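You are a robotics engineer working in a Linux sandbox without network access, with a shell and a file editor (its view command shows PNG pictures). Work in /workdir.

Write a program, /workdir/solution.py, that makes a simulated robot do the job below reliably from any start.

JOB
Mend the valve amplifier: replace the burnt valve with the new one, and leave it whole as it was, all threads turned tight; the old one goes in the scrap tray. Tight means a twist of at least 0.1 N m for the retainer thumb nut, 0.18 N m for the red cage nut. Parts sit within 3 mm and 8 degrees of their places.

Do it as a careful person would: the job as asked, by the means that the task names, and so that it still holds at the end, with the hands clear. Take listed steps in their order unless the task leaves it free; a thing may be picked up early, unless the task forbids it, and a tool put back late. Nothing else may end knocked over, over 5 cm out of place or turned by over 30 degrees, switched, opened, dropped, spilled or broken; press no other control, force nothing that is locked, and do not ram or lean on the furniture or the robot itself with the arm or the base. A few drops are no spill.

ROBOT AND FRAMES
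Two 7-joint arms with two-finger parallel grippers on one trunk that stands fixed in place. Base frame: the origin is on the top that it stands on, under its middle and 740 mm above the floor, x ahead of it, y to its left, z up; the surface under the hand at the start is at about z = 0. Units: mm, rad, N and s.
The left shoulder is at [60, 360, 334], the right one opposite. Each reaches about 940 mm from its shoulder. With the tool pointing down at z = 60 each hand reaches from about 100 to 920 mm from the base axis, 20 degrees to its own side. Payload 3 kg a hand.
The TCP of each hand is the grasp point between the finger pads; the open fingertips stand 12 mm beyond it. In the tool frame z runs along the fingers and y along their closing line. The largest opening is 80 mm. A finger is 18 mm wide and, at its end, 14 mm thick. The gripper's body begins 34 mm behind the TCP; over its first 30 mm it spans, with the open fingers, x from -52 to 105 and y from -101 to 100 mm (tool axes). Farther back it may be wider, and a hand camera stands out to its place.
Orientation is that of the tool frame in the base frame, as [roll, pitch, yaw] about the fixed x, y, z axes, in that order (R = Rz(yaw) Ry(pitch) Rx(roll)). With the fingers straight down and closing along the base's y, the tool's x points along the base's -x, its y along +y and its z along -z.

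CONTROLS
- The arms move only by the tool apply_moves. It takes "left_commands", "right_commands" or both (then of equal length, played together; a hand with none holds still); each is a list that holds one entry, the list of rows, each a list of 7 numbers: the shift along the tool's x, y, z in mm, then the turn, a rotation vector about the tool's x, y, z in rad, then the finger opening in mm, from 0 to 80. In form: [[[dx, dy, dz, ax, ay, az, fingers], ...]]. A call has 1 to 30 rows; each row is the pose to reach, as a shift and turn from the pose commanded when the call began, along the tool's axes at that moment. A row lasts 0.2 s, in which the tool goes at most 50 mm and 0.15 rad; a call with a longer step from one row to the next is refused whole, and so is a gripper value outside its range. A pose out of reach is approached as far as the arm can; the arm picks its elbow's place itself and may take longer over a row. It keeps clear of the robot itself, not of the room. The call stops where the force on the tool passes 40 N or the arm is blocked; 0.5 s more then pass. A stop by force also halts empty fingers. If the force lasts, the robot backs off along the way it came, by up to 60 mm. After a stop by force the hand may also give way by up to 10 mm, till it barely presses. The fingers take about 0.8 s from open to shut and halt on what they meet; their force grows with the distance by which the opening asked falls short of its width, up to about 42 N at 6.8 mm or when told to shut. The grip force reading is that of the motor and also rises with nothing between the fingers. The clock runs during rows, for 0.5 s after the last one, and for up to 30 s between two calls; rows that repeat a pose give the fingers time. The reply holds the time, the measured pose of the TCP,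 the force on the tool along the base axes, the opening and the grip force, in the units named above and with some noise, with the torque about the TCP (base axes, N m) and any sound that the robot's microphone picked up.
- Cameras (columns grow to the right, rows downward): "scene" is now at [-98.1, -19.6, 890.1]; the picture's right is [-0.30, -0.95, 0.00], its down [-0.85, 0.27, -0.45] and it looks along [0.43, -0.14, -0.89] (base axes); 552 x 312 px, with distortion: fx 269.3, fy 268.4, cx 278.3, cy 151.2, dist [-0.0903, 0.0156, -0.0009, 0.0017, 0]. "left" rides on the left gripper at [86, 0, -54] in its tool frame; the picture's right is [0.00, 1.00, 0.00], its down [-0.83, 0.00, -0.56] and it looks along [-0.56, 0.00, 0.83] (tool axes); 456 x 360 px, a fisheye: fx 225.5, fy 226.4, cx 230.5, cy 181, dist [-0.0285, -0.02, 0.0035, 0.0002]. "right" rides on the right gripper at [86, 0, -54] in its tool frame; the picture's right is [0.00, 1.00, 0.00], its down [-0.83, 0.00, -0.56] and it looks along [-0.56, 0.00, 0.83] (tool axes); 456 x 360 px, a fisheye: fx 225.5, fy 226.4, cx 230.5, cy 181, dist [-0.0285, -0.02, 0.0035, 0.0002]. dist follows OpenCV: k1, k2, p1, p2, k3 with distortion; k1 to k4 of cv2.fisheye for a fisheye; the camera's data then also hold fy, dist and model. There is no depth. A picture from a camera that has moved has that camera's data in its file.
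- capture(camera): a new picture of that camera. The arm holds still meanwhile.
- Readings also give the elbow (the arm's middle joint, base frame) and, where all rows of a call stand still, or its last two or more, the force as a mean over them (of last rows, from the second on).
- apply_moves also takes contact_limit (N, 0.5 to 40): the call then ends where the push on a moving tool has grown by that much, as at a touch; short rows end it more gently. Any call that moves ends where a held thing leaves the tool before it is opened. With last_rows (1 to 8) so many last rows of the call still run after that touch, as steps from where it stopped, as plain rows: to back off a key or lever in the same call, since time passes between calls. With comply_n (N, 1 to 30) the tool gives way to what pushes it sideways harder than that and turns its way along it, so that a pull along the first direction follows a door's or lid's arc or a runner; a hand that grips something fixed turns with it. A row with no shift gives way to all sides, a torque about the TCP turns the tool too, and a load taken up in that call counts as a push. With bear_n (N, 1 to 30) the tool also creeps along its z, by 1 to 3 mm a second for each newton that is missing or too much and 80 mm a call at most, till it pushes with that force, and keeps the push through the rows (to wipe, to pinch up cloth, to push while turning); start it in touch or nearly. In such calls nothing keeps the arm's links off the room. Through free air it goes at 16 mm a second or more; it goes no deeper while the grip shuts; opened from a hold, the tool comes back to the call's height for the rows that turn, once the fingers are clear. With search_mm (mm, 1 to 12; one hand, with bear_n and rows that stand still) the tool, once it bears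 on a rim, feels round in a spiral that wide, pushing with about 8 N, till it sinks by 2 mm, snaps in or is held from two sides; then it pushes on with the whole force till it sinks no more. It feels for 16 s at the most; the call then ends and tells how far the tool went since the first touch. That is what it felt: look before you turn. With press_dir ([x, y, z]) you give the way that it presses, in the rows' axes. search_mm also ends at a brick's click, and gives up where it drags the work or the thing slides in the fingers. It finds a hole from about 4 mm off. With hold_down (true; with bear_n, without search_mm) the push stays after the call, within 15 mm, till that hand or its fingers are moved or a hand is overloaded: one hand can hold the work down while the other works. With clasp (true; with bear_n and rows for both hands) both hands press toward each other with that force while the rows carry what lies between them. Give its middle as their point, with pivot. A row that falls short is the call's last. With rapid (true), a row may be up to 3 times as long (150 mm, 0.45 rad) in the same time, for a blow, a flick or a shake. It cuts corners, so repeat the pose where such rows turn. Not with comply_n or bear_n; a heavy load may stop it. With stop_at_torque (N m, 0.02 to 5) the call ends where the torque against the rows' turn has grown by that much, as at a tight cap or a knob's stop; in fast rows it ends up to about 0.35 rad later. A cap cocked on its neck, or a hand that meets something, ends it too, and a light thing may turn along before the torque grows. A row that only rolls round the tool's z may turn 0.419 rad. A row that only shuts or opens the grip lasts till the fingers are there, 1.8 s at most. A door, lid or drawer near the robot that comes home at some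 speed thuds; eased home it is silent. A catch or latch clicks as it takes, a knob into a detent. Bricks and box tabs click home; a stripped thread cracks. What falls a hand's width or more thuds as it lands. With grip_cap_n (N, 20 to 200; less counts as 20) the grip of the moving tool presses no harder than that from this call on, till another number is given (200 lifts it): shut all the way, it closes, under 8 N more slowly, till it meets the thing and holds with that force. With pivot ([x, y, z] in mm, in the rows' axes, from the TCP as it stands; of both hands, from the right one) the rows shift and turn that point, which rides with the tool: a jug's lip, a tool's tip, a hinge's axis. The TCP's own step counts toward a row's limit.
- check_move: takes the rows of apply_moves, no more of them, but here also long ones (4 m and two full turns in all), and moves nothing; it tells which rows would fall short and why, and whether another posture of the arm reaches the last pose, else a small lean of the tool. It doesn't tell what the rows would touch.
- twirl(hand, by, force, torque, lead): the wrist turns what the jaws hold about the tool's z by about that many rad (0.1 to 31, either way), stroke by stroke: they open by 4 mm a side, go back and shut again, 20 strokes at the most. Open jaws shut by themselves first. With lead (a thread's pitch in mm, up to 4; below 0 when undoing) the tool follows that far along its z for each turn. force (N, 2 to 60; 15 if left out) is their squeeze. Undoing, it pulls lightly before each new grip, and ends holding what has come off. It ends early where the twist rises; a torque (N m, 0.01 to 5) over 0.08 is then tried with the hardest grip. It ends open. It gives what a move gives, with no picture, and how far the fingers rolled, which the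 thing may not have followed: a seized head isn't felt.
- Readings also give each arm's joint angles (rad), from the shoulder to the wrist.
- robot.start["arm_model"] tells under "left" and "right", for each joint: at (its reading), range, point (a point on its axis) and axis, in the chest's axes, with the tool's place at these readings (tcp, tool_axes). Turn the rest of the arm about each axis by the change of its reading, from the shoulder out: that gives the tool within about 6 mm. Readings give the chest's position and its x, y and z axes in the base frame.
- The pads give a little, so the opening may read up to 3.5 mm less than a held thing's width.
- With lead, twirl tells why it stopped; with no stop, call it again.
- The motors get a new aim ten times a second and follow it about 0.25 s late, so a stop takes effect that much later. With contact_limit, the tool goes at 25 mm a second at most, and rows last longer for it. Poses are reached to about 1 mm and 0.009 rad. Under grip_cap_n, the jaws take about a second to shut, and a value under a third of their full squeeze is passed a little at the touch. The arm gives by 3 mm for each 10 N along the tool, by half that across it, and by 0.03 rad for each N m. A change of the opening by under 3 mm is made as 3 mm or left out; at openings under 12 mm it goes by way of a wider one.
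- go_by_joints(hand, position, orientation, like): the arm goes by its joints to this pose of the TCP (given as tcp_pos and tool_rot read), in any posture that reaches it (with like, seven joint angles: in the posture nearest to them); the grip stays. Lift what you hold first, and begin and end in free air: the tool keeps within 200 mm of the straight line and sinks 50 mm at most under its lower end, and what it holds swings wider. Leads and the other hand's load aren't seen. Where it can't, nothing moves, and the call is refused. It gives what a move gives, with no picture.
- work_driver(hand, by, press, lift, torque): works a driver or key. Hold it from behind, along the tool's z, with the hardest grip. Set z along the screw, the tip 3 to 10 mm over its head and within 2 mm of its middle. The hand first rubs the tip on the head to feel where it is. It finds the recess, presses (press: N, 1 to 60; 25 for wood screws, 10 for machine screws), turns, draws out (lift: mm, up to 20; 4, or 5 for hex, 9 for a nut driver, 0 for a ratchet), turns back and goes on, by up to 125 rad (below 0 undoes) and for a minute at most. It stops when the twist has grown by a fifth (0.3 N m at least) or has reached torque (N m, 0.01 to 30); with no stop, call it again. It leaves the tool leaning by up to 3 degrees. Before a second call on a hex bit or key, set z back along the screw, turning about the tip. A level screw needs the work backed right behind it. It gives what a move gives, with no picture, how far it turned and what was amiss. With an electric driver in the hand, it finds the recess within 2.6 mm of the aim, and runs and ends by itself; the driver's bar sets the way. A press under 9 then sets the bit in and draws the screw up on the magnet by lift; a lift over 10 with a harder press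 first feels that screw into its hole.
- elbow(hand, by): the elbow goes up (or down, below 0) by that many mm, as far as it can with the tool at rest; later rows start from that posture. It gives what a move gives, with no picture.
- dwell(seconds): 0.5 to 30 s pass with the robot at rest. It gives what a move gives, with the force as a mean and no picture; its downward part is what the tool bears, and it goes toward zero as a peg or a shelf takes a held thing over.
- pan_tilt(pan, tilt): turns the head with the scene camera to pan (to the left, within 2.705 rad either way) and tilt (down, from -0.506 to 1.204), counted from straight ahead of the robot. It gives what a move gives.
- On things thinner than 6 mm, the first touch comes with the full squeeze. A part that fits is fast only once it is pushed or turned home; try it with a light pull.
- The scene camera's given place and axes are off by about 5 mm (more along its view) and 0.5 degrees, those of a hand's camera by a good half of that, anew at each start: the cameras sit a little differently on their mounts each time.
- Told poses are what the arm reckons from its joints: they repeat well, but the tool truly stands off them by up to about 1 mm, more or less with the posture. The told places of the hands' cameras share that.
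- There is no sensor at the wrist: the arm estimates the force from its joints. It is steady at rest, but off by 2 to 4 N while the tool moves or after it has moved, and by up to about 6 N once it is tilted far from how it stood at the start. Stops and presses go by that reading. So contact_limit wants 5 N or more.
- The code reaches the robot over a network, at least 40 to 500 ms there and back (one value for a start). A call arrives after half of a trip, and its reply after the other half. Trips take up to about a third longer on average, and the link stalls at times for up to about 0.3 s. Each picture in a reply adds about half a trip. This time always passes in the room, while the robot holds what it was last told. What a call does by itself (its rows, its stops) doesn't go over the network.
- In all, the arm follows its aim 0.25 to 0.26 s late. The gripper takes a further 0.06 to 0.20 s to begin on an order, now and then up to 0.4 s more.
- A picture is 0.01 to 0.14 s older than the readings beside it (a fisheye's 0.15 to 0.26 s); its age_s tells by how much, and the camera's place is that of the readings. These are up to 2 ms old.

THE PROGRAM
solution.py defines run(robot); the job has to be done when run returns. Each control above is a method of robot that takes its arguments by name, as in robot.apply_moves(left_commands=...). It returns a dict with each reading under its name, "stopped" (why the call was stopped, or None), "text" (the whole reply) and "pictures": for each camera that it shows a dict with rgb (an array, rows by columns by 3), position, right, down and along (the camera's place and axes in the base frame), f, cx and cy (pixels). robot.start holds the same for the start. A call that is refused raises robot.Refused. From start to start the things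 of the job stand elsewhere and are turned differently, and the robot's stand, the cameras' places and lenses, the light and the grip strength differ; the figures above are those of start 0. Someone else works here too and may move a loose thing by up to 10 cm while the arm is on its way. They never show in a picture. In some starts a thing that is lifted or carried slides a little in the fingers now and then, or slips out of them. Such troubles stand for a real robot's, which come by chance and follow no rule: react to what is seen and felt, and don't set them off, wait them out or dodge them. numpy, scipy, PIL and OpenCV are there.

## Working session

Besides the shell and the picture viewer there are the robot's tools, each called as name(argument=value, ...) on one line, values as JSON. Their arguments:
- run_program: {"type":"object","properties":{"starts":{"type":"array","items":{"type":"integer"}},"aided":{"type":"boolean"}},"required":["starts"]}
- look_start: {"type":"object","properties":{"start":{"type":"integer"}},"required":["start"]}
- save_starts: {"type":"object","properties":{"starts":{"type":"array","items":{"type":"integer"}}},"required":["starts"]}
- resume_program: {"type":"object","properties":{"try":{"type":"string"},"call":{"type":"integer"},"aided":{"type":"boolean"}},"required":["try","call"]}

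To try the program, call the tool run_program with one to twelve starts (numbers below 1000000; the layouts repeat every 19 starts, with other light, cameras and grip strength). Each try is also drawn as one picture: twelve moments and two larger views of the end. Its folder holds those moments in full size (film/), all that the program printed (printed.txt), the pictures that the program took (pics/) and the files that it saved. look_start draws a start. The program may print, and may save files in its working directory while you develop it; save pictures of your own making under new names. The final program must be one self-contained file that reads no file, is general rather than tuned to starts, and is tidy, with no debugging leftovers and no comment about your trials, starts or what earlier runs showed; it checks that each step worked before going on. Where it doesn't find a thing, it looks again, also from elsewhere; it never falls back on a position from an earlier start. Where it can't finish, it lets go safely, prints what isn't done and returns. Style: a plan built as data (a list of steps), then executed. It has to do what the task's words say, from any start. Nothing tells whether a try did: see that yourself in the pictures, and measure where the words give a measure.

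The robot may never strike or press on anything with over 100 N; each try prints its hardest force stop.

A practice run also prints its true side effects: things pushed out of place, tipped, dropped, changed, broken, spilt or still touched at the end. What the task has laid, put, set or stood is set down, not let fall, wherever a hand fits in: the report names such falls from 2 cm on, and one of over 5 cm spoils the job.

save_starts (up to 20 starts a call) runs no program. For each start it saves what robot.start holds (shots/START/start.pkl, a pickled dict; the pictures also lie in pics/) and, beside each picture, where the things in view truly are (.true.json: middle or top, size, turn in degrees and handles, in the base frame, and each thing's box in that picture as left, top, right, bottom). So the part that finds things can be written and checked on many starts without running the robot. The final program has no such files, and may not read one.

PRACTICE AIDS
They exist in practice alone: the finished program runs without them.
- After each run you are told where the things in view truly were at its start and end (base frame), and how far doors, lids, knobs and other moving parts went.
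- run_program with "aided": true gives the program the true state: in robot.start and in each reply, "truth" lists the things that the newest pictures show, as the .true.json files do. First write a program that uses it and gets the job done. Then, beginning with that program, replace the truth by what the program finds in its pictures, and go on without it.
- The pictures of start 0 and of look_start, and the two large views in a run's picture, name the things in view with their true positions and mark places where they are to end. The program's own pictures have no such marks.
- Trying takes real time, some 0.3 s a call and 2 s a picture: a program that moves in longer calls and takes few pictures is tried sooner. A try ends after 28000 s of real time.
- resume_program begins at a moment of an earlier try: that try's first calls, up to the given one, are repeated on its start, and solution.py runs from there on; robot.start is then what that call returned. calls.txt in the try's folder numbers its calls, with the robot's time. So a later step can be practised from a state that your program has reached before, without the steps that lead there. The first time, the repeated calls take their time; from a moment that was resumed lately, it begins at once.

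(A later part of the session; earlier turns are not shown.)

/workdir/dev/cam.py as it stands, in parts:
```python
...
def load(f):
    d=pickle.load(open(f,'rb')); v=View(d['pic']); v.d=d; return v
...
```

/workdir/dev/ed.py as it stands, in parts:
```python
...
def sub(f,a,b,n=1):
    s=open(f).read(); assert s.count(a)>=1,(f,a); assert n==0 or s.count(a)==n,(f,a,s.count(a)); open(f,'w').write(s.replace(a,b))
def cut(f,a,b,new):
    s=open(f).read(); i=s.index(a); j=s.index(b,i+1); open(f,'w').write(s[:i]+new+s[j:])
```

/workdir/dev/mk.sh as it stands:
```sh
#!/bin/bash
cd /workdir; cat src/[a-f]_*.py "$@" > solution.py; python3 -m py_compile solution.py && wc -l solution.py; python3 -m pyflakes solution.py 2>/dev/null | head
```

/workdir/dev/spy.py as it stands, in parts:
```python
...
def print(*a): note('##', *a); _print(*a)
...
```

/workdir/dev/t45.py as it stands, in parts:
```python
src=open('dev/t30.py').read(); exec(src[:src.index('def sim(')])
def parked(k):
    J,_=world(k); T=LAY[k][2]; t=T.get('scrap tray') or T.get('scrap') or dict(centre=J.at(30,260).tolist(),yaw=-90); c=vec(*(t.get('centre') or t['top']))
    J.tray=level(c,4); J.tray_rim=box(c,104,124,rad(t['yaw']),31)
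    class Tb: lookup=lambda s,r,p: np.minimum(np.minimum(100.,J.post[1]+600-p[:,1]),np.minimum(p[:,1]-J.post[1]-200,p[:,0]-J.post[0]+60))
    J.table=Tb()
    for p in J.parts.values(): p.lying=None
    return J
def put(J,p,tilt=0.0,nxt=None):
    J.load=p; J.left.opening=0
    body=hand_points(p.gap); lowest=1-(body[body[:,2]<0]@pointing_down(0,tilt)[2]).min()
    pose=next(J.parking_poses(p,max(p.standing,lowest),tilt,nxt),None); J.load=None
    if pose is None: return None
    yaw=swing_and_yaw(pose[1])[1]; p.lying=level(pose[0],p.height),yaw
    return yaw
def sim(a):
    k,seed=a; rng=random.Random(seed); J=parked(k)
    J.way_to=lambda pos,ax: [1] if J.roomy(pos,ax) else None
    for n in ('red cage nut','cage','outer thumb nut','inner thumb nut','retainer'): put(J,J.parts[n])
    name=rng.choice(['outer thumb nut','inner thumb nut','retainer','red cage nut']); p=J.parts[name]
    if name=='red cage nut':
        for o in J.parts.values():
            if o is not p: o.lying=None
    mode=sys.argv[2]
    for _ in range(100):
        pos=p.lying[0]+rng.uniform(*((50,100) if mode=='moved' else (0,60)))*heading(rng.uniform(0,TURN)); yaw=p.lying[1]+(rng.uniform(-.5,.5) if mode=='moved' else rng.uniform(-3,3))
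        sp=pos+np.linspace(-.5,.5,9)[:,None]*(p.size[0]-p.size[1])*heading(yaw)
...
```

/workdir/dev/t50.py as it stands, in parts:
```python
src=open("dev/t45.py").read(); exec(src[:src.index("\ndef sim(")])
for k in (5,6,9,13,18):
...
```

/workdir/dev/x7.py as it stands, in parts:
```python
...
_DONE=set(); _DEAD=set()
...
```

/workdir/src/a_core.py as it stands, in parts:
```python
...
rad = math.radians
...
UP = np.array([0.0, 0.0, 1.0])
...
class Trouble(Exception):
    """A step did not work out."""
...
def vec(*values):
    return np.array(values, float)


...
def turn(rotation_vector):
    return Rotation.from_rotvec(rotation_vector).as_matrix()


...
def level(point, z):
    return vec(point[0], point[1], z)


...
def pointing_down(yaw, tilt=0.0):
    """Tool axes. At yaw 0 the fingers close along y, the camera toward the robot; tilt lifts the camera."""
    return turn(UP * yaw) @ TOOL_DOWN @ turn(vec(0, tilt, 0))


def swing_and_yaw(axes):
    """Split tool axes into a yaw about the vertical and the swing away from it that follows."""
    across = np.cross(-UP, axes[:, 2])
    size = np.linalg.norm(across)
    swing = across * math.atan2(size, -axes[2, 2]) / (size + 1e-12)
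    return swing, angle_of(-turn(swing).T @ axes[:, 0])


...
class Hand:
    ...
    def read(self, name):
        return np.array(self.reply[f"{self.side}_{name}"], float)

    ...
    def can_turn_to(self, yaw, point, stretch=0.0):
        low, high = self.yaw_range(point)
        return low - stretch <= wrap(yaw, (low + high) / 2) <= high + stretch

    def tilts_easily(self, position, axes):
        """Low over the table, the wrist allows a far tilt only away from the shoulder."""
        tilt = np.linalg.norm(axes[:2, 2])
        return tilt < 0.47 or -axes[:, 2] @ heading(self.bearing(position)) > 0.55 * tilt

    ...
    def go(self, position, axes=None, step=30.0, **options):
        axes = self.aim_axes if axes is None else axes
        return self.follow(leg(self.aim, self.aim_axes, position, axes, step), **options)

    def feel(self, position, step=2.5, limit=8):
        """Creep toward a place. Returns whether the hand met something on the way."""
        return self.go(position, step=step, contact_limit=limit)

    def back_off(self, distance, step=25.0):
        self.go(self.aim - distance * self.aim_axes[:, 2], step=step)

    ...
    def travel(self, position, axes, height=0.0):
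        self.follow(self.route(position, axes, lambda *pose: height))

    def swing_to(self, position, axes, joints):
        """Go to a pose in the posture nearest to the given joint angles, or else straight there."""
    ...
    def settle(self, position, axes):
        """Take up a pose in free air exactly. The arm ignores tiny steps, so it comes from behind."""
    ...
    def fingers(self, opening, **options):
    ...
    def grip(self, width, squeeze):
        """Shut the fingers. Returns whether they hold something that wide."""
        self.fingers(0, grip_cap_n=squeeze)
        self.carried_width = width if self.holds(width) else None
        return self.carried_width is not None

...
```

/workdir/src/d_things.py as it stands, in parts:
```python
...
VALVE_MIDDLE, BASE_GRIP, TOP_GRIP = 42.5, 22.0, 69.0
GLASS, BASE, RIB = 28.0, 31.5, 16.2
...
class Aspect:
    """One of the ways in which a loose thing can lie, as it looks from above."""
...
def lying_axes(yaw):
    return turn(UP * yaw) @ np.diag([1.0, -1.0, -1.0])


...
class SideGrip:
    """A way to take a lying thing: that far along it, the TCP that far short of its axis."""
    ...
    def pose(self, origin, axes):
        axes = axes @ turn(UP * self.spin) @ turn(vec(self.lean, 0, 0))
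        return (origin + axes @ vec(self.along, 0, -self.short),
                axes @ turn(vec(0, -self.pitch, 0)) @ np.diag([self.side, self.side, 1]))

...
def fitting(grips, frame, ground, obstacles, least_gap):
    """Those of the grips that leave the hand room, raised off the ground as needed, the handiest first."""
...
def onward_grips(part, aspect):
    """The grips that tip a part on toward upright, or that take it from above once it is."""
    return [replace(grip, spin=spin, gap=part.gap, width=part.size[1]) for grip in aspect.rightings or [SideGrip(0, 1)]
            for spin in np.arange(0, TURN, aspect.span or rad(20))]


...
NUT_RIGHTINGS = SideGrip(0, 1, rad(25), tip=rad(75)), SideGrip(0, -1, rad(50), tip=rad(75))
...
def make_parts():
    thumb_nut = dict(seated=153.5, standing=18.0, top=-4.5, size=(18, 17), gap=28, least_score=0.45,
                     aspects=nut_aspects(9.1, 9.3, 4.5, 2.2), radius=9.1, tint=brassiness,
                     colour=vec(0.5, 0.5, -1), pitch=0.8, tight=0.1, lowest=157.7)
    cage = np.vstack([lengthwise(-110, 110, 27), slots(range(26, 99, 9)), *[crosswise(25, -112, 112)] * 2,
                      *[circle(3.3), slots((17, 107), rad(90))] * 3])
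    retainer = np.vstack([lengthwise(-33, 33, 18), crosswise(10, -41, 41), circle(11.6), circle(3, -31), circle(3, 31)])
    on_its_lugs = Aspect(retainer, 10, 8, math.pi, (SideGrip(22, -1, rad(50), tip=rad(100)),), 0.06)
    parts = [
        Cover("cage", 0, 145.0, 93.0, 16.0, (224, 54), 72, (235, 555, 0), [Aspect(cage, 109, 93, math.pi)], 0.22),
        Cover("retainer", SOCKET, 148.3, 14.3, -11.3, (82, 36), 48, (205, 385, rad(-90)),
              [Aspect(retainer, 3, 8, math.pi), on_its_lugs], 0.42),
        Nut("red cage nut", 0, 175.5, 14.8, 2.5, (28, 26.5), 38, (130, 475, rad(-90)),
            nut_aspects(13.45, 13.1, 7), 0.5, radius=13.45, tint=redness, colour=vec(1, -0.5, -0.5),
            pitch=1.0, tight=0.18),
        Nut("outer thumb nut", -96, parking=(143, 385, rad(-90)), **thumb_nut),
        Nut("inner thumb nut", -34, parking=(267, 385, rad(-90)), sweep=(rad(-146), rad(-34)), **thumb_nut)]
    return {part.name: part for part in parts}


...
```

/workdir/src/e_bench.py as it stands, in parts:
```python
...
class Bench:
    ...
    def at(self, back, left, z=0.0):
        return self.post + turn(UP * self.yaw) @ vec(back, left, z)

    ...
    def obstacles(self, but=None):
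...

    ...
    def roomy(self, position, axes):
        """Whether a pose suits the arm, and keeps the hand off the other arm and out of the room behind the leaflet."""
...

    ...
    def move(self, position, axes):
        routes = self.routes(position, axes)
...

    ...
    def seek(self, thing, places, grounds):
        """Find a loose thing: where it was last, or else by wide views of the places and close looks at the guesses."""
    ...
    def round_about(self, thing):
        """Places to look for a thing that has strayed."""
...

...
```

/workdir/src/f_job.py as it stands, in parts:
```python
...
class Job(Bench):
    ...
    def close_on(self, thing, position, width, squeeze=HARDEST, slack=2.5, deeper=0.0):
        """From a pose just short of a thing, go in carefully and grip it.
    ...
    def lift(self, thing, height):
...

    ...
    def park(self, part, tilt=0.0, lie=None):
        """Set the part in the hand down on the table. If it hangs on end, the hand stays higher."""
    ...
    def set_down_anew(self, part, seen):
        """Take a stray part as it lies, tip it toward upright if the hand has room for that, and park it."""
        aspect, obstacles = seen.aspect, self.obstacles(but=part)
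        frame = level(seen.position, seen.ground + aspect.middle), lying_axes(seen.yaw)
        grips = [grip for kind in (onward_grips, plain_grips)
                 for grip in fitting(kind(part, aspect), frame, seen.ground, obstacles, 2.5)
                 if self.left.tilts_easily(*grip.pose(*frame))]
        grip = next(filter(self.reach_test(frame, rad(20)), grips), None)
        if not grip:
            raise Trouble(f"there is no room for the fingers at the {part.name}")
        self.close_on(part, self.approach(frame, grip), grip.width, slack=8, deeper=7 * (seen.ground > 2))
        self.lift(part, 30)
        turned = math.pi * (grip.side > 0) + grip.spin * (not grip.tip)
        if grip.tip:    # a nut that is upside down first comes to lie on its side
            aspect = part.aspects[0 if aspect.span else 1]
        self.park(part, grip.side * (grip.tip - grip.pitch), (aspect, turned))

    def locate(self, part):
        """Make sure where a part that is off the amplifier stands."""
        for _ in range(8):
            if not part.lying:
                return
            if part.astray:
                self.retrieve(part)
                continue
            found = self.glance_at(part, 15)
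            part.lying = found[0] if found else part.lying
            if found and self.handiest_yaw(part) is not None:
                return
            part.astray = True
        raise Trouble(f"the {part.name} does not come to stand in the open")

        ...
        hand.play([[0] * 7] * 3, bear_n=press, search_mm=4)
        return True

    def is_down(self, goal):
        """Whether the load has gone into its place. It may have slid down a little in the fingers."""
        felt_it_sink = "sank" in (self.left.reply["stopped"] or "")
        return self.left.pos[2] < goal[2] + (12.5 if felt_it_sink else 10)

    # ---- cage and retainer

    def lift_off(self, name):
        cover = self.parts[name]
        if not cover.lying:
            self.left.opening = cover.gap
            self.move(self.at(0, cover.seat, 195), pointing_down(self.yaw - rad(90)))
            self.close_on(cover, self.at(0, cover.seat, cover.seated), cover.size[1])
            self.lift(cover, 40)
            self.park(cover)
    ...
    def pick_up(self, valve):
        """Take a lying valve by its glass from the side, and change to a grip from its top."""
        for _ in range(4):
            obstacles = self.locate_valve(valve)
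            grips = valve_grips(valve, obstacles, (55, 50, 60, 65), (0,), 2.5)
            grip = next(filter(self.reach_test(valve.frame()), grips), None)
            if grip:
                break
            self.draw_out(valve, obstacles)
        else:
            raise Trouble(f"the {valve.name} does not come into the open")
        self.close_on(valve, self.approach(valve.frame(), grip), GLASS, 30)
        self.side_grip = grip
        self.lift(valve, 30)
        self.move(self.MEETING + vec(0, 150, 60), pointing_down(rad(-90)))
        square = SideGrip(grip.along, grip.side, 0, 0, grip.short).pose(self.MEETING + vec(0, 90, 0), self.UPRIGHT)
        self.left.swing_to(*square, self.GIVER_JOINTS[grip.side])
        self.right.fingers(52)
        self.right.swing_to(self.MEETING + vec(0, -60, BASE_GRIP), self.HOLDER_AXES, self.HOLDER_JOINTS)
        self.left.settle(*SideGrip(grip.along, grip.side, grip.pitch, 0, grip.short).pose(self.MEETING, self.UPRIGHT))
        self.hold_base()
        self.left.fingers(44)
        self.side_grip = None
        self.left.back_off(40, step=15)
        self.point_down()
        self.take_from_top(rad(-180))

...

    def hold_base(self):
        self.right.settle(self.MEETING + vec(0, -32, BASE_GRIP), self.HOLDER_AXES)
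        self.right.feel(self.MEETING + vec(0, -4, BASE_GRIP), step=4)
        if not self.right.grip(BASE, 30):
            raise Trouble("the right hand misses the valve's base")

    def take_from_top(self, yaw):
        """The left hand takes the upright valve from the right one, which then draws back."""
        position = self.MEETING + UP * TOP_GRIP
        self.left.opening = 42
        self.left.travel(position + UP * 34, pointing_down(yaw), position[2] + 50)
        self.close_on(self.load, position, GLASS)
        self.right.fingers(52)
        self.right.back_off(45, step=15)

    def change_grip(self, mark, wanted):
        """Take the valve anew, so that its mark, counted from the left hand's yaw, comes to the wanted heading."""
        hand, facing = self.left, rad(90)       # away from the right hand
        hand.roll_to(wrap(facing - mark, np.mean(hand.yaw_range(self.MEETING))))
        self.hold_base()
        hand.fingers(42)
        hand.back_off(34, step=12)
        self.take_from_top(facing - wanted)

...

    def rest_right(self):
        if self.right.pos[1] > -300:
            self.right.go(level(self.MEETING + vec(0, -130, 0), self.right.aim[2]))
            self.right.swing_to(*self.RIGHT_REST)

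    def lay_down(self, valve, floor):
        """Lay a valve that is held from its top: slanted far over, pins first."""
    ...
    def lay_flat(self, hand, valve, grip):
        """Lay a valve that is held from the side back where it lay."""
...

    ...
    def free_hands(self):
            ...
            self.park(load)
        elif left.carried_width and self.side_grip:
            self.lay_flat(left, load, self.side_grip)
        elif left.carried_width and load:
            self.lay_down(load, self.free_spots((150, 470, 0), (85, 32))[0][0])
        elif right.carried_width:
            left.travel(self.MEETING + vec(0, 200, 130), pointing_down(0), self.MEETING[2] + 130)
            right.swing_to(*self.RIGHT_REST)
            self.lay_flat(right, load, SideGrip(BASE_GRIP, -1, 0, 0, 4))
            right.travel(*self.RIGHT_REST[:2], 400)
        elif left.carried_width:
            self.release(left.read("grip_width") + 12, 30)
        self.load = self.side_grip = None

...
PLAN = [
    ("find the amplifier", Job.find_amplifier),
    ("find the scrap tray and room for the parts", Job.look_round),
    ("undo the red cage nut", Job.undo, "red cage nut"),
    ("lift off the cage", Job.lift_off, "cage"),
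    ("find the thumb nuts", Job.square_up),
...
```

```bash
cd /workdir; cat > dev/t51.py <<'EOF'
src=open("dev/t45.py").read(); exec(src[:src.index("\ndef sim(")])
J=parked(0); J.way_to=lambda pos,ax: [1] if J.roomy(pos,ax) else None
for n in ('red cage nut','cage','outer thumb nut','inner thumb nut','retainer'): put(J,J.parts[n])
p=J.parts['retainer']; asp=p.aspects[1]; p.astray=True
print(J.post, J.yaw, {n:np.round(q.lying[0]-J.post).tolist() for n,q in J.parts.items()})
obs=J.obstacles(but=p)
for x in (-50,0,50,100,150,200):
  for y in (380,440,500):
    out=[]
    for yaw in range(0,180,30):
        frame=level(J.at(x,y),asp.middle),lying_axes(rad(yaw)); s=''
        for g in onward_grips(p,asp):
            pos,ax=replace(g,short=36).pose(*frame)
            s+= 't' if not J.left.tilts_easily(pos,ax) else 'c' if not J.left.can_turn_to(swing_and_yaw(ax)[1],pos) else 'r' if not J.roomy(pos,ax) else 'f' if not fitting([g],frame,0,obs,4) else 'r2' if not J.roomy(*g.pose(*frame)) else '+'
        out.append(s)
    print(x,y,out)
EOF
python3 dev/t51.py
```

```text
[304. -88.   0.] 0.0 {'cage': [235.0, 540.0, 109.0], 'retainer': [205.0, 385.0, 3.0], 'red cage nut': [130.0, 475.0, 17.0], 'outer thumb nut': [143.0, 385.0, 14.0], 'inner thumb nut': [267.0, 385.0, 14.0]}
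-50 380 ['ft', 'ft', 'tt', 'tt', 'tf', 'tf']
-50 440 ['ft', 'ft', 'tt', 'tt', 't+', 't+']
-50 500 ['ft', 'ft', '+t', 'tt', 'tt', 'tf']
0 380 ['ft', 'ft', 'tt', 'tt', 'tf', 'tf']
0 440 ['ft', 'ft', 'tt', 'tt', 't+', 't+']
0 500 ['ft', 'ft', 'ft', 'tt', 'tt', 'tf']
50 380 ['ft', 'ft', 'tt', 'tt', 'tf', 'tf']
50 440 ['ft', 'ft', 'tt', 'tt', 't+', 'tf']
50 500 ['ft', 'ft', 'ft', 'tt', 'tt', 'tf']
100 380 ['rt', 'rt', 'tt', 'tt', 'tf', 'tr']
100 440 ['rt', 'rt', 'tt', 'tt', 'tf', 'tr']
100 500 ['rt', 'rt', 'ft', 'tt', 'tt', 'tr']
150 380 ['rt', 'rt', 'tt', 'tt', 'tf', 'tr']
150 440 ['rt', 'rt', 'tt', 'tt', 'tf', 'tr']
150 500 ['rt', 'rt', 'ft', 'tt', 'tt', 'tr']
200 380 ['rt', 'rt', 'tt', 'tt', 'tr', 'tr']
200 440 ['rt', 'rt', 'tt', 'tt', 'tr', 'tr']
200 500 ['rt', 'rt', 'rt', 'tt', 'tt', 'tr']
```

```bash
cd /workdir; python3 - <<'EOF'
import re,glob,collections
for f in sorted(glob.glob('runs/*/log.txt')):
    t=open(f).read(); seen=collections.OrderedDict()
    for m in re.finditer(r"\('(retainer|nut|red cage nut|cage)', (\[[^\]]*\]), (-?\d+), ([-0-9.]+)\)",t):
        if float(m.group(4))>12: seen[(m.group(1),round(float(m.group(4))/10)*10)]=m.group(2)
    lost=len(re.findall('lost what it held',t)); drops=len(re.findall('TEST drop',t))
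    if seen or lost or drops: print(f.split('/')[1],'lost',lost,'test',drops,dict(seen))
EOF
grep -h "TRIAL" runs/*/log.txt | sort | uniq -c | sort -rn | head -40
```

```text
013_start0 lost 1 test 0 {}
014_start0 lost 2 test 0 {}
014_start3 lost 1 test 0 {}
017_start23 lost 1 test 0 {}
017_start25 lost 2 test 0 {('red cage nut', 180): '[437.0, 377.0, 9.0]'}
017_start26 lost 1 test 0 {}
017_start30 lost 1 test 0 {}
017_start37 lost 1 test 0 {}
018_start21 lost 1 test 0 {}
018_start23 lost 2 test 0 {}
018_start25 lost 2 test 0 {}
018_start27 lost 1 test 0 {}
018_start30 lost 2 test 0 {}
018_start32 lost 2 test 0 {}
018_start37 lost 2 test 0 {}
019_start20 lost 0 test 0 {('nut', 90): '[388.0, 321.0, 10.0]'}
019_start21 lost 0 test 0 {('nut', 90): '[399.0, 212.0, 8.0]'}
019_start23 lost 0 test 0 {('retainer', 20): '[373.0, 226.0, 24.0]', ('red cage nut', 170): '[369.0, 184.0, 15.0]'}
019_start24 lost 0 test 0 {('retainer', 180): '[309.0, 42.0, 57.0]', ('nut', 90): '[385.0, 163.0, 8.0]'}
019_start26 lost 0 test 0 {('nut', 90): '[373.0, 134.0, 8.0]'}
020_start27 lost 1 test 0 {}
022_start26 lost 1 test 0 {('nut', 180): '[388.0, 318.0, 7.0]', ('nut', 60): '[245.0, -111.0, 144.0]', ('nut', 90): '[253.0, -116.0, 144.0]', ('nut', 100): '[253.0, -115.0, 144.0]'}
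022_start28 lost 4 test 0 {}
028_start26 lost 0 test 5 {('nut', 180): '[455.0, 391.0, 7.0]', ('retainer', 180): '[505.0, 386.0, 5.0]'}
029_start26 lost 0 test 0 {('nut', 180): '[450.0, 393.0, 7.0]', ('nut', 40): '[395.0, 366.0, 8.0]', ('nut', 90): '[411.0, 343.0, 25.0]', ('red cage nut', 30): '[404.0, 345.0, 11.0]'}
030_start26 lost 0 test 3 {('nut', 180): '[454.0, 393.0, 7.0]', ('nut', 90): '[441.0, 444.0, 8.0]', ('retainer', 180): '[557.0, 417.0, 5.0]'}
033_start39 lost 0 test 3 {('nut', 40): '[394.0, 502.0, 8.0]', ('red cage nut', 90): '[187.0, 747.0, 13.0]'}
034_start39 lost 0 test 0 {('nut', 80): '[368.0, 539.0, 59.0]'}
      3 TRIAL tip_drop retainer (50, 90)
      3 TRIAL tip_drop red cage nut (50, 90)
      3 TRIAL tip_drop outer thumb nut (35, 120)
      3 TRIAL tip_drop inner thumb nut (50, 90)
      1 TRIAL upset retainer ()
      1 TRIAL upset inner thumb nut ()
      1 TRIAL tip_drop red cage nut (50, 40)
      1 TRIAL tip_drop outer thumb nut (50, 40)
      1 TRIAL again retainer ()
      1 TRIAL again red cage nut ()
      1 TRIAL again outer thumb nut ()
      1 TRIAL again inner thumb nut ()
```

```bash
cd /workdir; cp -r src dev/old/src_035; cat > /tmp/e.py <<'EOF'
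exec(open('dev/ed.py').read())
sub(D,'''    on_its_lugs = Aspect(retainer, 10, 8, math.pi, (SideGrip(22, -1, rad(50), tip=rad(100)),), 0.06)
''','''    on_its_lugs = Aspect(retainer, 10, 8, math.pi, (SideGrip(20, 1, tip=math.pi),), 0.06)
''')
sub(F,'''        self.lift(part, 30)
        turned = ''','''        self.lift(part, 30)
        if grip.tip == math.pi:
            self.turn_over(part)
            return self.park(part)
        turned = ''')
sub(F,'''    def locate(self, part):
''','''    def turn_over(self, cover):
        """The right hand holds a cover by its free end and rolls it over, and the left one takes it anew."""
        position = self.MEETING + vec(0, 47, BASE_GRIP + 6)
        self.move(position, pointing_down(rad(-90)))
        self.bring_right()
        self.hold_with_right(cover.size[1])
        self.left.fingers(cover.gap)
        self.left.back_off(40, step=12)
        self.right.go(self.right.aim, self.HOLDER_AXES @ turn(UP * 3.14))
        self.take_over(position, cover.size[1])
        self.rest_right()

    def locate(self, part):
''')
sub(F,'''        self.right.fingers(52)
        self.right.swing_to(self.MEETING + vec(0, -60, BASE_GRIP), self.HOLDER_AXES, self.HOLDER_JOINTS)
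        self.left.settle(''','''        self.bring_right()
        self.left.settle(''')
sub(F,'''        self.hold_base()
''','''        self.hold_with_right(BASE)
''',2)
cut(F,'''    def hold_base(self):
''','''    def change_grip(''','''    def take_from_top(self, yaw):
        position = self.MEETING + UP * TOP_GRIP
        self.left.opening = 42
        self.left.travel(position + UP * 34, pointing_down(yaw), position[2] + 50)
        self.take_over(position, GLASS)

''')
sub(F,'''    def rest_right(self):
        if self.right.pos[1] > -300:
            self.right.go(level(self.MEETING + vec(0, -130, 0), self.right.aim[2]))
            self.right.swing_to(*self.RIGHT_REST)

''','')
sub(F,'''    # ---- cage and retainer
''','''    # ---- changing hands

    def bring_right(self):
        self.right.fingers(52)
        self.right.swing_to(self.MEETING + vec(0, -60, BASE_GRIP), self.HOLDER_AXES, self.HOLDER_JOINTS)

    def hold_with_right(self, width):
        self.right.settle(self.MEETING + vec(0, -32, BASE_GRIP), self.HOLDER_AXES)
        self.right.feel(self.MEETING + vec(0, -4, BASE_GRIP), step=4)
        if not self.right.grip(width, 30):
            raise Trouble(f"the right hand misses the {self.load.name}")

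    def take_over(self, position, width):
        """The left hand takes the load from the right one, which then draws back."""
        self.close_on(self.load, position, width)
        self.right.fingers(52)
        self.right.back_off(45, step=15)

    def rest_right(self):
        if self.right.pos[1] > -300:
            self.right.go(level(self.MEETING + vec(0, -130, 0), self.right.aim[2]))
            self.right.swing_to(*self.RIGHT_REST)

    # ---- cage and retainer
''')
EOF
cat dev/ed.py; python3 /tmp/e.py; diff dev/old/src_035/f_job.py src/f_job.py | head -150
```

```text
A,B,C,D,Eb,F=['/workdir/src/'+x for x in ('a_core.py','b_vis.py','c_room.py','d_things.py','e_bench.py','f_job.py')]
def sub(f,a,b,n=1):
    s=open(f).read(); assert s.count(a)>=1,(f,a); assert n==0 or s.count(a)==n,(f,a,s.count(a)); open(f,'w').write(s.replace(a,b))
def cut(f,a,b,new):
    s=open(f).read(); i=s.index(a); j=s.index(b,i+1); open(f,'w').write(s[:i]+new+s[j:])
141a142,144
>         if grip.tip == math.pi:
>             self.turn_over(part)
>             return self.park(part)
146a150,161
>     def turn_over(self, cover):
>         """The right hand holds a cover by its free end and rolls it over, and the left one takes it anew."""
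>         position = self.MEETING + vec(0, 47, BASE_GRIP + 6)
>         self.move(position, pointing_down(rad(-90)))
>         self.bring_right()
>         self.hold_with_right(cover.size[1])
>         self.left.fingers(cover.gap)
>         self.left.back_off(40, step=12)
>         self.right.go(self.right.aim, self.HOLDER_AXES @ turn(UP * 3.14))
>         self.take_over(position, cover.size[1])
>         self.rest_right()
> 
189a205,227
>     # ---- changing hands
> 
>     def bring_right(self):
>         self.right.fingers(52)
>         self.right.swing_to(self.MEETING + vec(0, -60, BASE_GRIP), self.HOLDER_AXES, self.HOLDER_JOINTS)
> 
>     def hold_with_right(self, width):
>         self.right.settle(self.MEETING + vec(0, -32, BASE_GRIP), self.HOLDER_AXES)
>         self.right.feel(self.MEETING + vec(0, -4, BASE_GRIP), step=4)
>         if not self.right.grip(width, 30):
>             raise Trouble(f"the right hand misses the {self.load.name}")
> 
>     def take_over(self, position, width):
>         """The left hand takes the load from the right one, which then draws back."""
>         self.close_on(self.load, position, width)
>         self.right.fingers(52)
>         self.right.back_off(45, step=15)
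> 
>     def rest_right(self):
>         if self.right.pos[1] > -300:
>             self.right.go(level(self.MEETING + vec(0, -130, 0), self.right.aim[2]))
>             self.right.swing_to(*self.RIGHT_REST)
> 
349,350c387
<         self.right.fingers(52)
<         self.right.swing_to(self.MEETING + vec(0, -60, BASE_GRIP), self.HOLDER_AXES, self.HOLDER_JOINTS)
---
>         self.bring_right()
352c389
<         self.hold_base()
---
>         self.hold_with_right(BASE)
364,369d400
<     def hold_base(self):
<         self.right.settle(self.MEETING + vec(0, -32, BASE_GRIP), self.HOLDER_AXES)
<         self.right.feel(self.MEETING + vec(0, -4, BASE_GRIP), step=4)
<         if not self.right.grip(BASE, 30):
<             raise Trouble("the right hand misses the valve's base")
< 
371d401
<         """The left hand takes the upright valve from the right one, which then draws back."""
375,377c405
<         self.close_on(self.load, position, GLASS)
<         self.right.fingers(52)
<         self.right.back_off(45, step=15)
---
>         self.take_over(position, GLASS)
383c411
<         self.hold_base()
---
>         self.hold_with_right(BASE)
398,402d425
< 
<     def rest_right(self):
<         if self.right.pos[1] > -300:
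<             self.right.go(level(self.MEETING + vec(0, -130, 0), self.right.aim[2]))
<             self.right.swing_to(*self.RIGHT_REST)
```

```bash
cd /workdir; cat > /tmp/e.py <<'EOF'
exec(open('dev/ed.py').read())
sub(F,'''            self.lay_flat(right, load, SideGrip(BASE_GRIP, -1, 0, 0, 4))
''','''            if isinstance(load, Valve):
                self.lay_flat(right, load, SideGrip(BASE_GRIP, -1, 0, 0, 4))
            else:
                right.feel(level(right.aim, 20), step=5)
                right.fingers(52)
''')
EOF
python3 /tmp/e.py
cat > dev/x7a.py <<'EOF'
def upset(self,name):
    part=self.parts[name]
    if name not in _DONE:
        _DONE.add(name); part.astray=True
        seen=self.seek(part,self.round_about(part),self.GROUNDS)
        seen.aspect=part.aspects[1] if name=='retainer' else replace(seen.aspect,rightings=NUT_RIGHTINGS)
        self.set_down_anew(part,seen)
    self.locate(part)
PLAN[:]=[('resume',resume,'/workdir/runs/031_start39/s0283.pkl'),
 ('t',trial,upset,'retainer'),('t',trial,upset,'inner thumb nut'),('t',trial,upset,'red cage nut')]
EOF
dev/mk.sh dev/spy.py dev/x7.py dev/x7a.py
```

```text
2046 solution.py
```

resume_program(try="031_start39", call=283, aided=true)

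```text
start 39: the program ran to its end; ended at 963 s after 252 calls; force stops 2, the hardest at 40 N; side effects: none; picture: runs/036_start39/film.png
truly, at the start (base frame, mm): valve cage middle [254.0, 112.0, 107.0], turned -90.0 degrees; new valve middle [226.0, -117.0, 15.0], turned 110.0 degrees; red cage nut middle [254.0, 112.0, 170.0], turned -90.0 degrees; burnt valve middle [254.0, 47.0, 96.0], turned -90.0 degrees; scrap top [265.0, 389.0, 4.0], turned -87.0 degrees; leaflet middle [517.0, 113.0, 133.0], turned -94.0 degrees; red bar magnet middle [371.0, -233.0, 13.0], turned -90.0 degrees
truly, at the end (base frame, mm): valve retainer middle [311.0, 573.0, 5.0], turned 91.0 degrees; valve cage middle [490.0, 652.0, 55.0], turned 0.0 degrees; new valve middle [226.0, -117.0, 15.0], turned 110.0 degrees; retainer thumb nut middle [251.0, 646.0, 7.0], turned -157.0 degrees; retainer thumb nut middle [395.0, 497.0, 7.0], turned -156.0 degrees; red cage nut middle [311.0, 683.0, 9.0], turned 23.0 degrees; burnt valve middle [263.0, 379.0, 19.0], turned -2.0 degrees; scrap top [265.0, 389.0, 4.0], turned -87.0 degrees; control plate middle [246.0, 785.0, 16.0], turned 0.0 degrees; small parts board middle [191.0, 845.0, 10.0], turned -90.0 degrees; scrap tray middle [265.0, 389.0, 15.0], turned -87.0 degrees; black coil middle [306.0, -725.0, 15.0], turned -90.0 degrees; cream coil middle [364.0, -725.0, 15.0], turned -90.0 degrees; pole piece board middle [286.0, -725.0, 9.0], turned -90.0 degrees; leaflet middle [570.0, -510.0, 133.0], turned -90.0 degrees
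truly, parts that move: valve amplifier volume knob turns from 0 (shut) to 300 (open) degrees: 0 at the start, 0 to 0 on the way, 0 at the end; valve amplifier tone knob turns from 0 (shut) to 300 (open) degrees: 0 at the start, 0 to 0 on the way, 0 at the end
RESULT upset retainer () True calls 1 109 believed [309.5, 572.6, 3.0] true [([311.0, 573.0, 5.0], 0, 91)]
RESULT upset inner thumb nut () True calls 110 181 believed [250.3, 646.3, 13.5] true [([251.0, 646.0, 7.0], 0, -157)]
RESULT upset red cage nut () True calls 182 251 believed [309.6, 682.8, 17.3] true [([311.0, 683.0, 9.0], 0, 23)]
The amplifier is mended.
```

```bash
cd /workdir; cat dev/lg.sh; grep -E "TRIAL|RESULT|##|> approach|> find_loose.* 4,|shows_collar|STOP|TRUE" runs/036_start39/log.txt | cut -c1-260 | awk '/TRUE/{l=$0; next} {if(l!=""&&/find_loose/)print l; l=""; print}' | head -90
```

```text
#!/bin/bash
# lg.sh run from to : compact log between call numbers
awk -v a=$2 -v b=$3 '{ if ($1 ~ /^[0-9]+$/) n=$1+0; if (n>=a && n<=b) print }' /workdir/runs/$1/log.txt | grep -v "^      TRUE" | sed -e 's/np.float64//; s/\.move\.travel/.mv/; s/overlook/ov/; s/fit_new_valve/fnv/; s/scrap_burnt_valve/sbv/; s/locate_valve/lv/; s/valve_guesses/vg/; s/can_move.reaches CHECK left hand would fall short/CHK/; s/STOP stopped in /STOP /; s/(left hand): //; s/the force on the tool changed by as much as was asked.*/touch/; s/; the commanded pose.*//; s/{.contact_limit.: \([0-9]*\)}/CL\1/; s/{.grip_cap_n.: \([0-9]*\)}/cap\1/; s/{.stop_at_torque.: 0.75}//; s/, / /g; s/ tilt 0 / /' | cut -c1-${4:-170}
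TRIAL upset retainer ()
      TRUE [('retainer', [457.0, 498.0, 5.0], -90, 0), ('cage', [490.0, 652.0, 55.0], 0, 0), ('new valve', [226.0, -117.0, 15.0], 110, 93), ('nut', [521.0, 496.0, 7.0], -68, 0), ('nut', [395.0, 497.0, 7.0], -156, 0), ('red cage nut', [384.0, 588.0, 9.0], -140,
   > find_loose ('retainer', 4, np.float64(0.49), [455.4, 497.4, 3.0], 90, 'aspect', 0, 'ground', 0.0)
   > approach (20, 1, 0, 0, np.float64(6.2), 180)
17 t560 trial.upset.set_down_anew.close_on.feel L [455.4, 477.8, 12.5] yaw 90 tilt 0 F [1.0, -0.2, 1.0] Tz 0.21 w 48.0 0.5 q [0.5, 0.5, -0.6, 2.5, 1.1, 0.3, 0.5] ez571 {'contact_limit': 8} STOP stopped in row 9 (left hand): the force on the tool changed by as 
18 t561 trial.upset.set_down_anew.close_on L [455.3, 477.8, 12.6] yaw 90 tilt 0 F [1.0, -0.6, 0.7] Tz 0.24 w 48.0 0.0 q [0.5, 0.5, -0.6, 2.5, 1.1, 0.3, 0.5] ez571 {'contact_limit': 6} STOP stopped in row 2 (left hand): the force on the tool changed by as much 
45 t620 trial.upset.set_down_anew.park.feel L [311.2, 592.6, 12.2] yaw -90 tilt 0 F [-1.5, -2.2, -0.9] Tz 0.18 w 35.5 38.9 q [1.6, -0.4, -2.6, 2.7, -1.3, 0.2, -1.3] ez589 {'contact_limit': 8} STOP stopped in row 13 (left hand): the force on the tool passed its
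46 t621 trial.upset.set_down_anew.park.release.fingers L [310.9, 592.4, 12.4] yaw -90 tilt 0 F [-0.5, -1.5, -1.1] Tz 0.07 w 45.6 0.1 q [1.6, -0.4, -2.6, 2.7, -1.3, 0.2, -1.3] ez589  STOP stopped in row 1 (left hand): the force on the tool passed its limit at 4
      TRUE []
   > find_loose ('retainer', 4, np.float64(0.7), [310.7, 570.9, 10.0], 91, 'aspect', 1, 'ground', 0.0)
   > approach (20, 1, 0, 0, np.float64(6.2), 0)
88 t704 trial.upset.locate.retrieve.set_down_anew.park.feel L [310.8, 592.7, 12.6] yaw -90 tilt 0 F [0.4, -2.6, -0.9] Tz 0.33 w 35.5 38.9 q [1.4, -0.5, -2.5, 2.7, -1.4, 0.3, -1.3] ez583 {'contact_limit': 8} STOP stopped in row 13 (left hand): the force on the 
      TRUE [('retainer', [311.0, 573.0, 5.0], 91, 0), ('cage', [490.0, 652.0, 55.0], 0, 0), ('new valve', [226.0, -117.0, 15.0], 110, 93), ('nut', [521.0, 496.0, 7.0], -68, 0), ('nut', [395.0, 497.0, 7.0], -156, 0), ('red cage nut', [384.0, 588.0, 9.0], -140, 
   > find_loose ('retainer', 4, np.float64(0.51), [309.6, 573.0, 3.0], 91, 'aspect', 0, 'ground', 0.0)
## RESULT upset retainer () True calls 1 109 believed [309.5, 572.6, 3.0] true [([311.0, 573.0, 5.0], 0, 91)]
TRIAL upset inner thumb nut ()
      TRUE [('retainer', [311.0, 573.0, 5.0], 91, 0), ('cage', [490.0, 652.0, 55.0], 0, 0), ('new valve', [226.0, -117.0, 15.0], 110, 93), ('nut', [521.0, 496.0, 7.0], -68, 0), ('nut', [395.0, 497.0, 7.0], -156, 0), ('red cage nut', [384.0, 588.0, 9.0], -140, 
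   > find_loose ('inner thumb nut', 4, np.float64(0.99), [520.4, 496.5, 13.5], 1, 'aspect', 0, 'ground', 0.0)
   > approach (0, 1, 25, 0, np.float64(8.7), 160)
      TRUE [('retainer', [311.0, 573.0, 5.0], 91, 0), ('cage', [490.0, 652.0, 55.0], 0, 0), ('new valve', [226.0, -117.0, 15.0], 110, 93), ('nut', [220.0, 613.0, 8.0], -30, 90), ('red cage nut', [384.0, 588.0, 9.0], -140, 0), ('burnt valve', [263.0, 379.0, 19.
   > find_loose ('inner thumb nut', 4, np.float64(0.6), [219.8, 614.6, 9.1], 58, 'aspect', 1, 'ground', 0.0)
   > approach (0, 1, 25, 0, np.float64(8.4), 0)
      TRUE [('retainer', [311.0, 573.0, 5.0], 91, 0), ('cage', [490.0, 652.0, 55.0], 0, 0), ('new valve', [226.0, -117.0, 15.0], 110, 93), ('nut', [251.0, 646.0, 7.0], -157, 0), ('red cage nut', [384.0, 588.0, 9.0], -140, 0), ('burnt valve', [263.0, 379.0, 19.
   > find_loose ('inner thumb nut', 4, np.float64(1.03), [249.6, 646.1, 13.5], 3, 'aspect', 0, 'ground', 0.0)
   > shows_collar False
## RESULT upset inner thumb nut () True calls 110 181 believed [250.3, 646.3, 13.5] true [([251.0, 646.0, 7.0], 0, -157)]
TRIAL upset red cage nut ()
      TRUE [('retainer', [311.0, 573.0, 5.0], 91, 0), ('cage', [490.0, 652.0, 55.0], 0, 0), ('new valve', [226.0, -117.0, 15.0], 110, 93), ('nut', [251.0, 646.0, 7.0], -157, 0), ('nut', [395.0, 497.0, 7.0], -156, 0), ('red cage nut', [384.0, 588.0, 9.0], -140,
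   > find_loose ('red cage nut', 40, np.float64(0.97), [382.3, 587.9, 17.3], 4, 'aspect', 0, 'ground', 0.0)
   > find_loose ('red cage nut', 4, np.float64(0.87), [382.3, 587.9, 17.3], 1, 'aspect', 0, 'ground', 0.0)
   > approach (0, 1, 25, 0, np.float64(6.8), 80)
      TRUE [('retainer', [311.0, 573.0, 5.0], 91, 0), ('cage', [490.0, 652.0, 55.0], 0, 0), ('new valve', [226.0, -117.0, 15.0], 110, 93), ('nut', [251.0, 646.0, 7.0], -157, 0), ('nut', [395.0, 497.0, 7.0], -156, 0), ('red cage nut', [220.0, 526.0, 13.0], -178
   > find_loose ('red cage nut', 4, np.float64(0.75), [219.0, 528.8, 13.4], 92, 'aspect', 1, 'ground', 0.0)
   > approach (0, 1, 25, 0, np.float64(4.1), 0)
      TRUE [('retainer', [311.0, 573.0, 5.0], 91, 0), ('cage', [490.0, 652.0, 55.0], 0, 0), ('new valve', [226.0, -117.0, 15.0], 110, 93), ('nut', [251.0, 646.0, 7.0], -157, 0), ('red cage nut', [311.0, 683.0, 9.0], 23, 0), ('burnt valve', [263.0, 379.0, 19.0]
   > find_loose ('red cage nut', 4, np.float64(0.92), [309.4, 682.6, 17.3], 1, 'aspect', 0, 'ground', 0.0)
   > shows_collar False
## RESULT upset red cage nut () True calls 182 251 believed [309.6, 682.8, 17.3] true [([311.0, 683.0, 9.0], 0, 23)]
## The amplifier is mended.
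```

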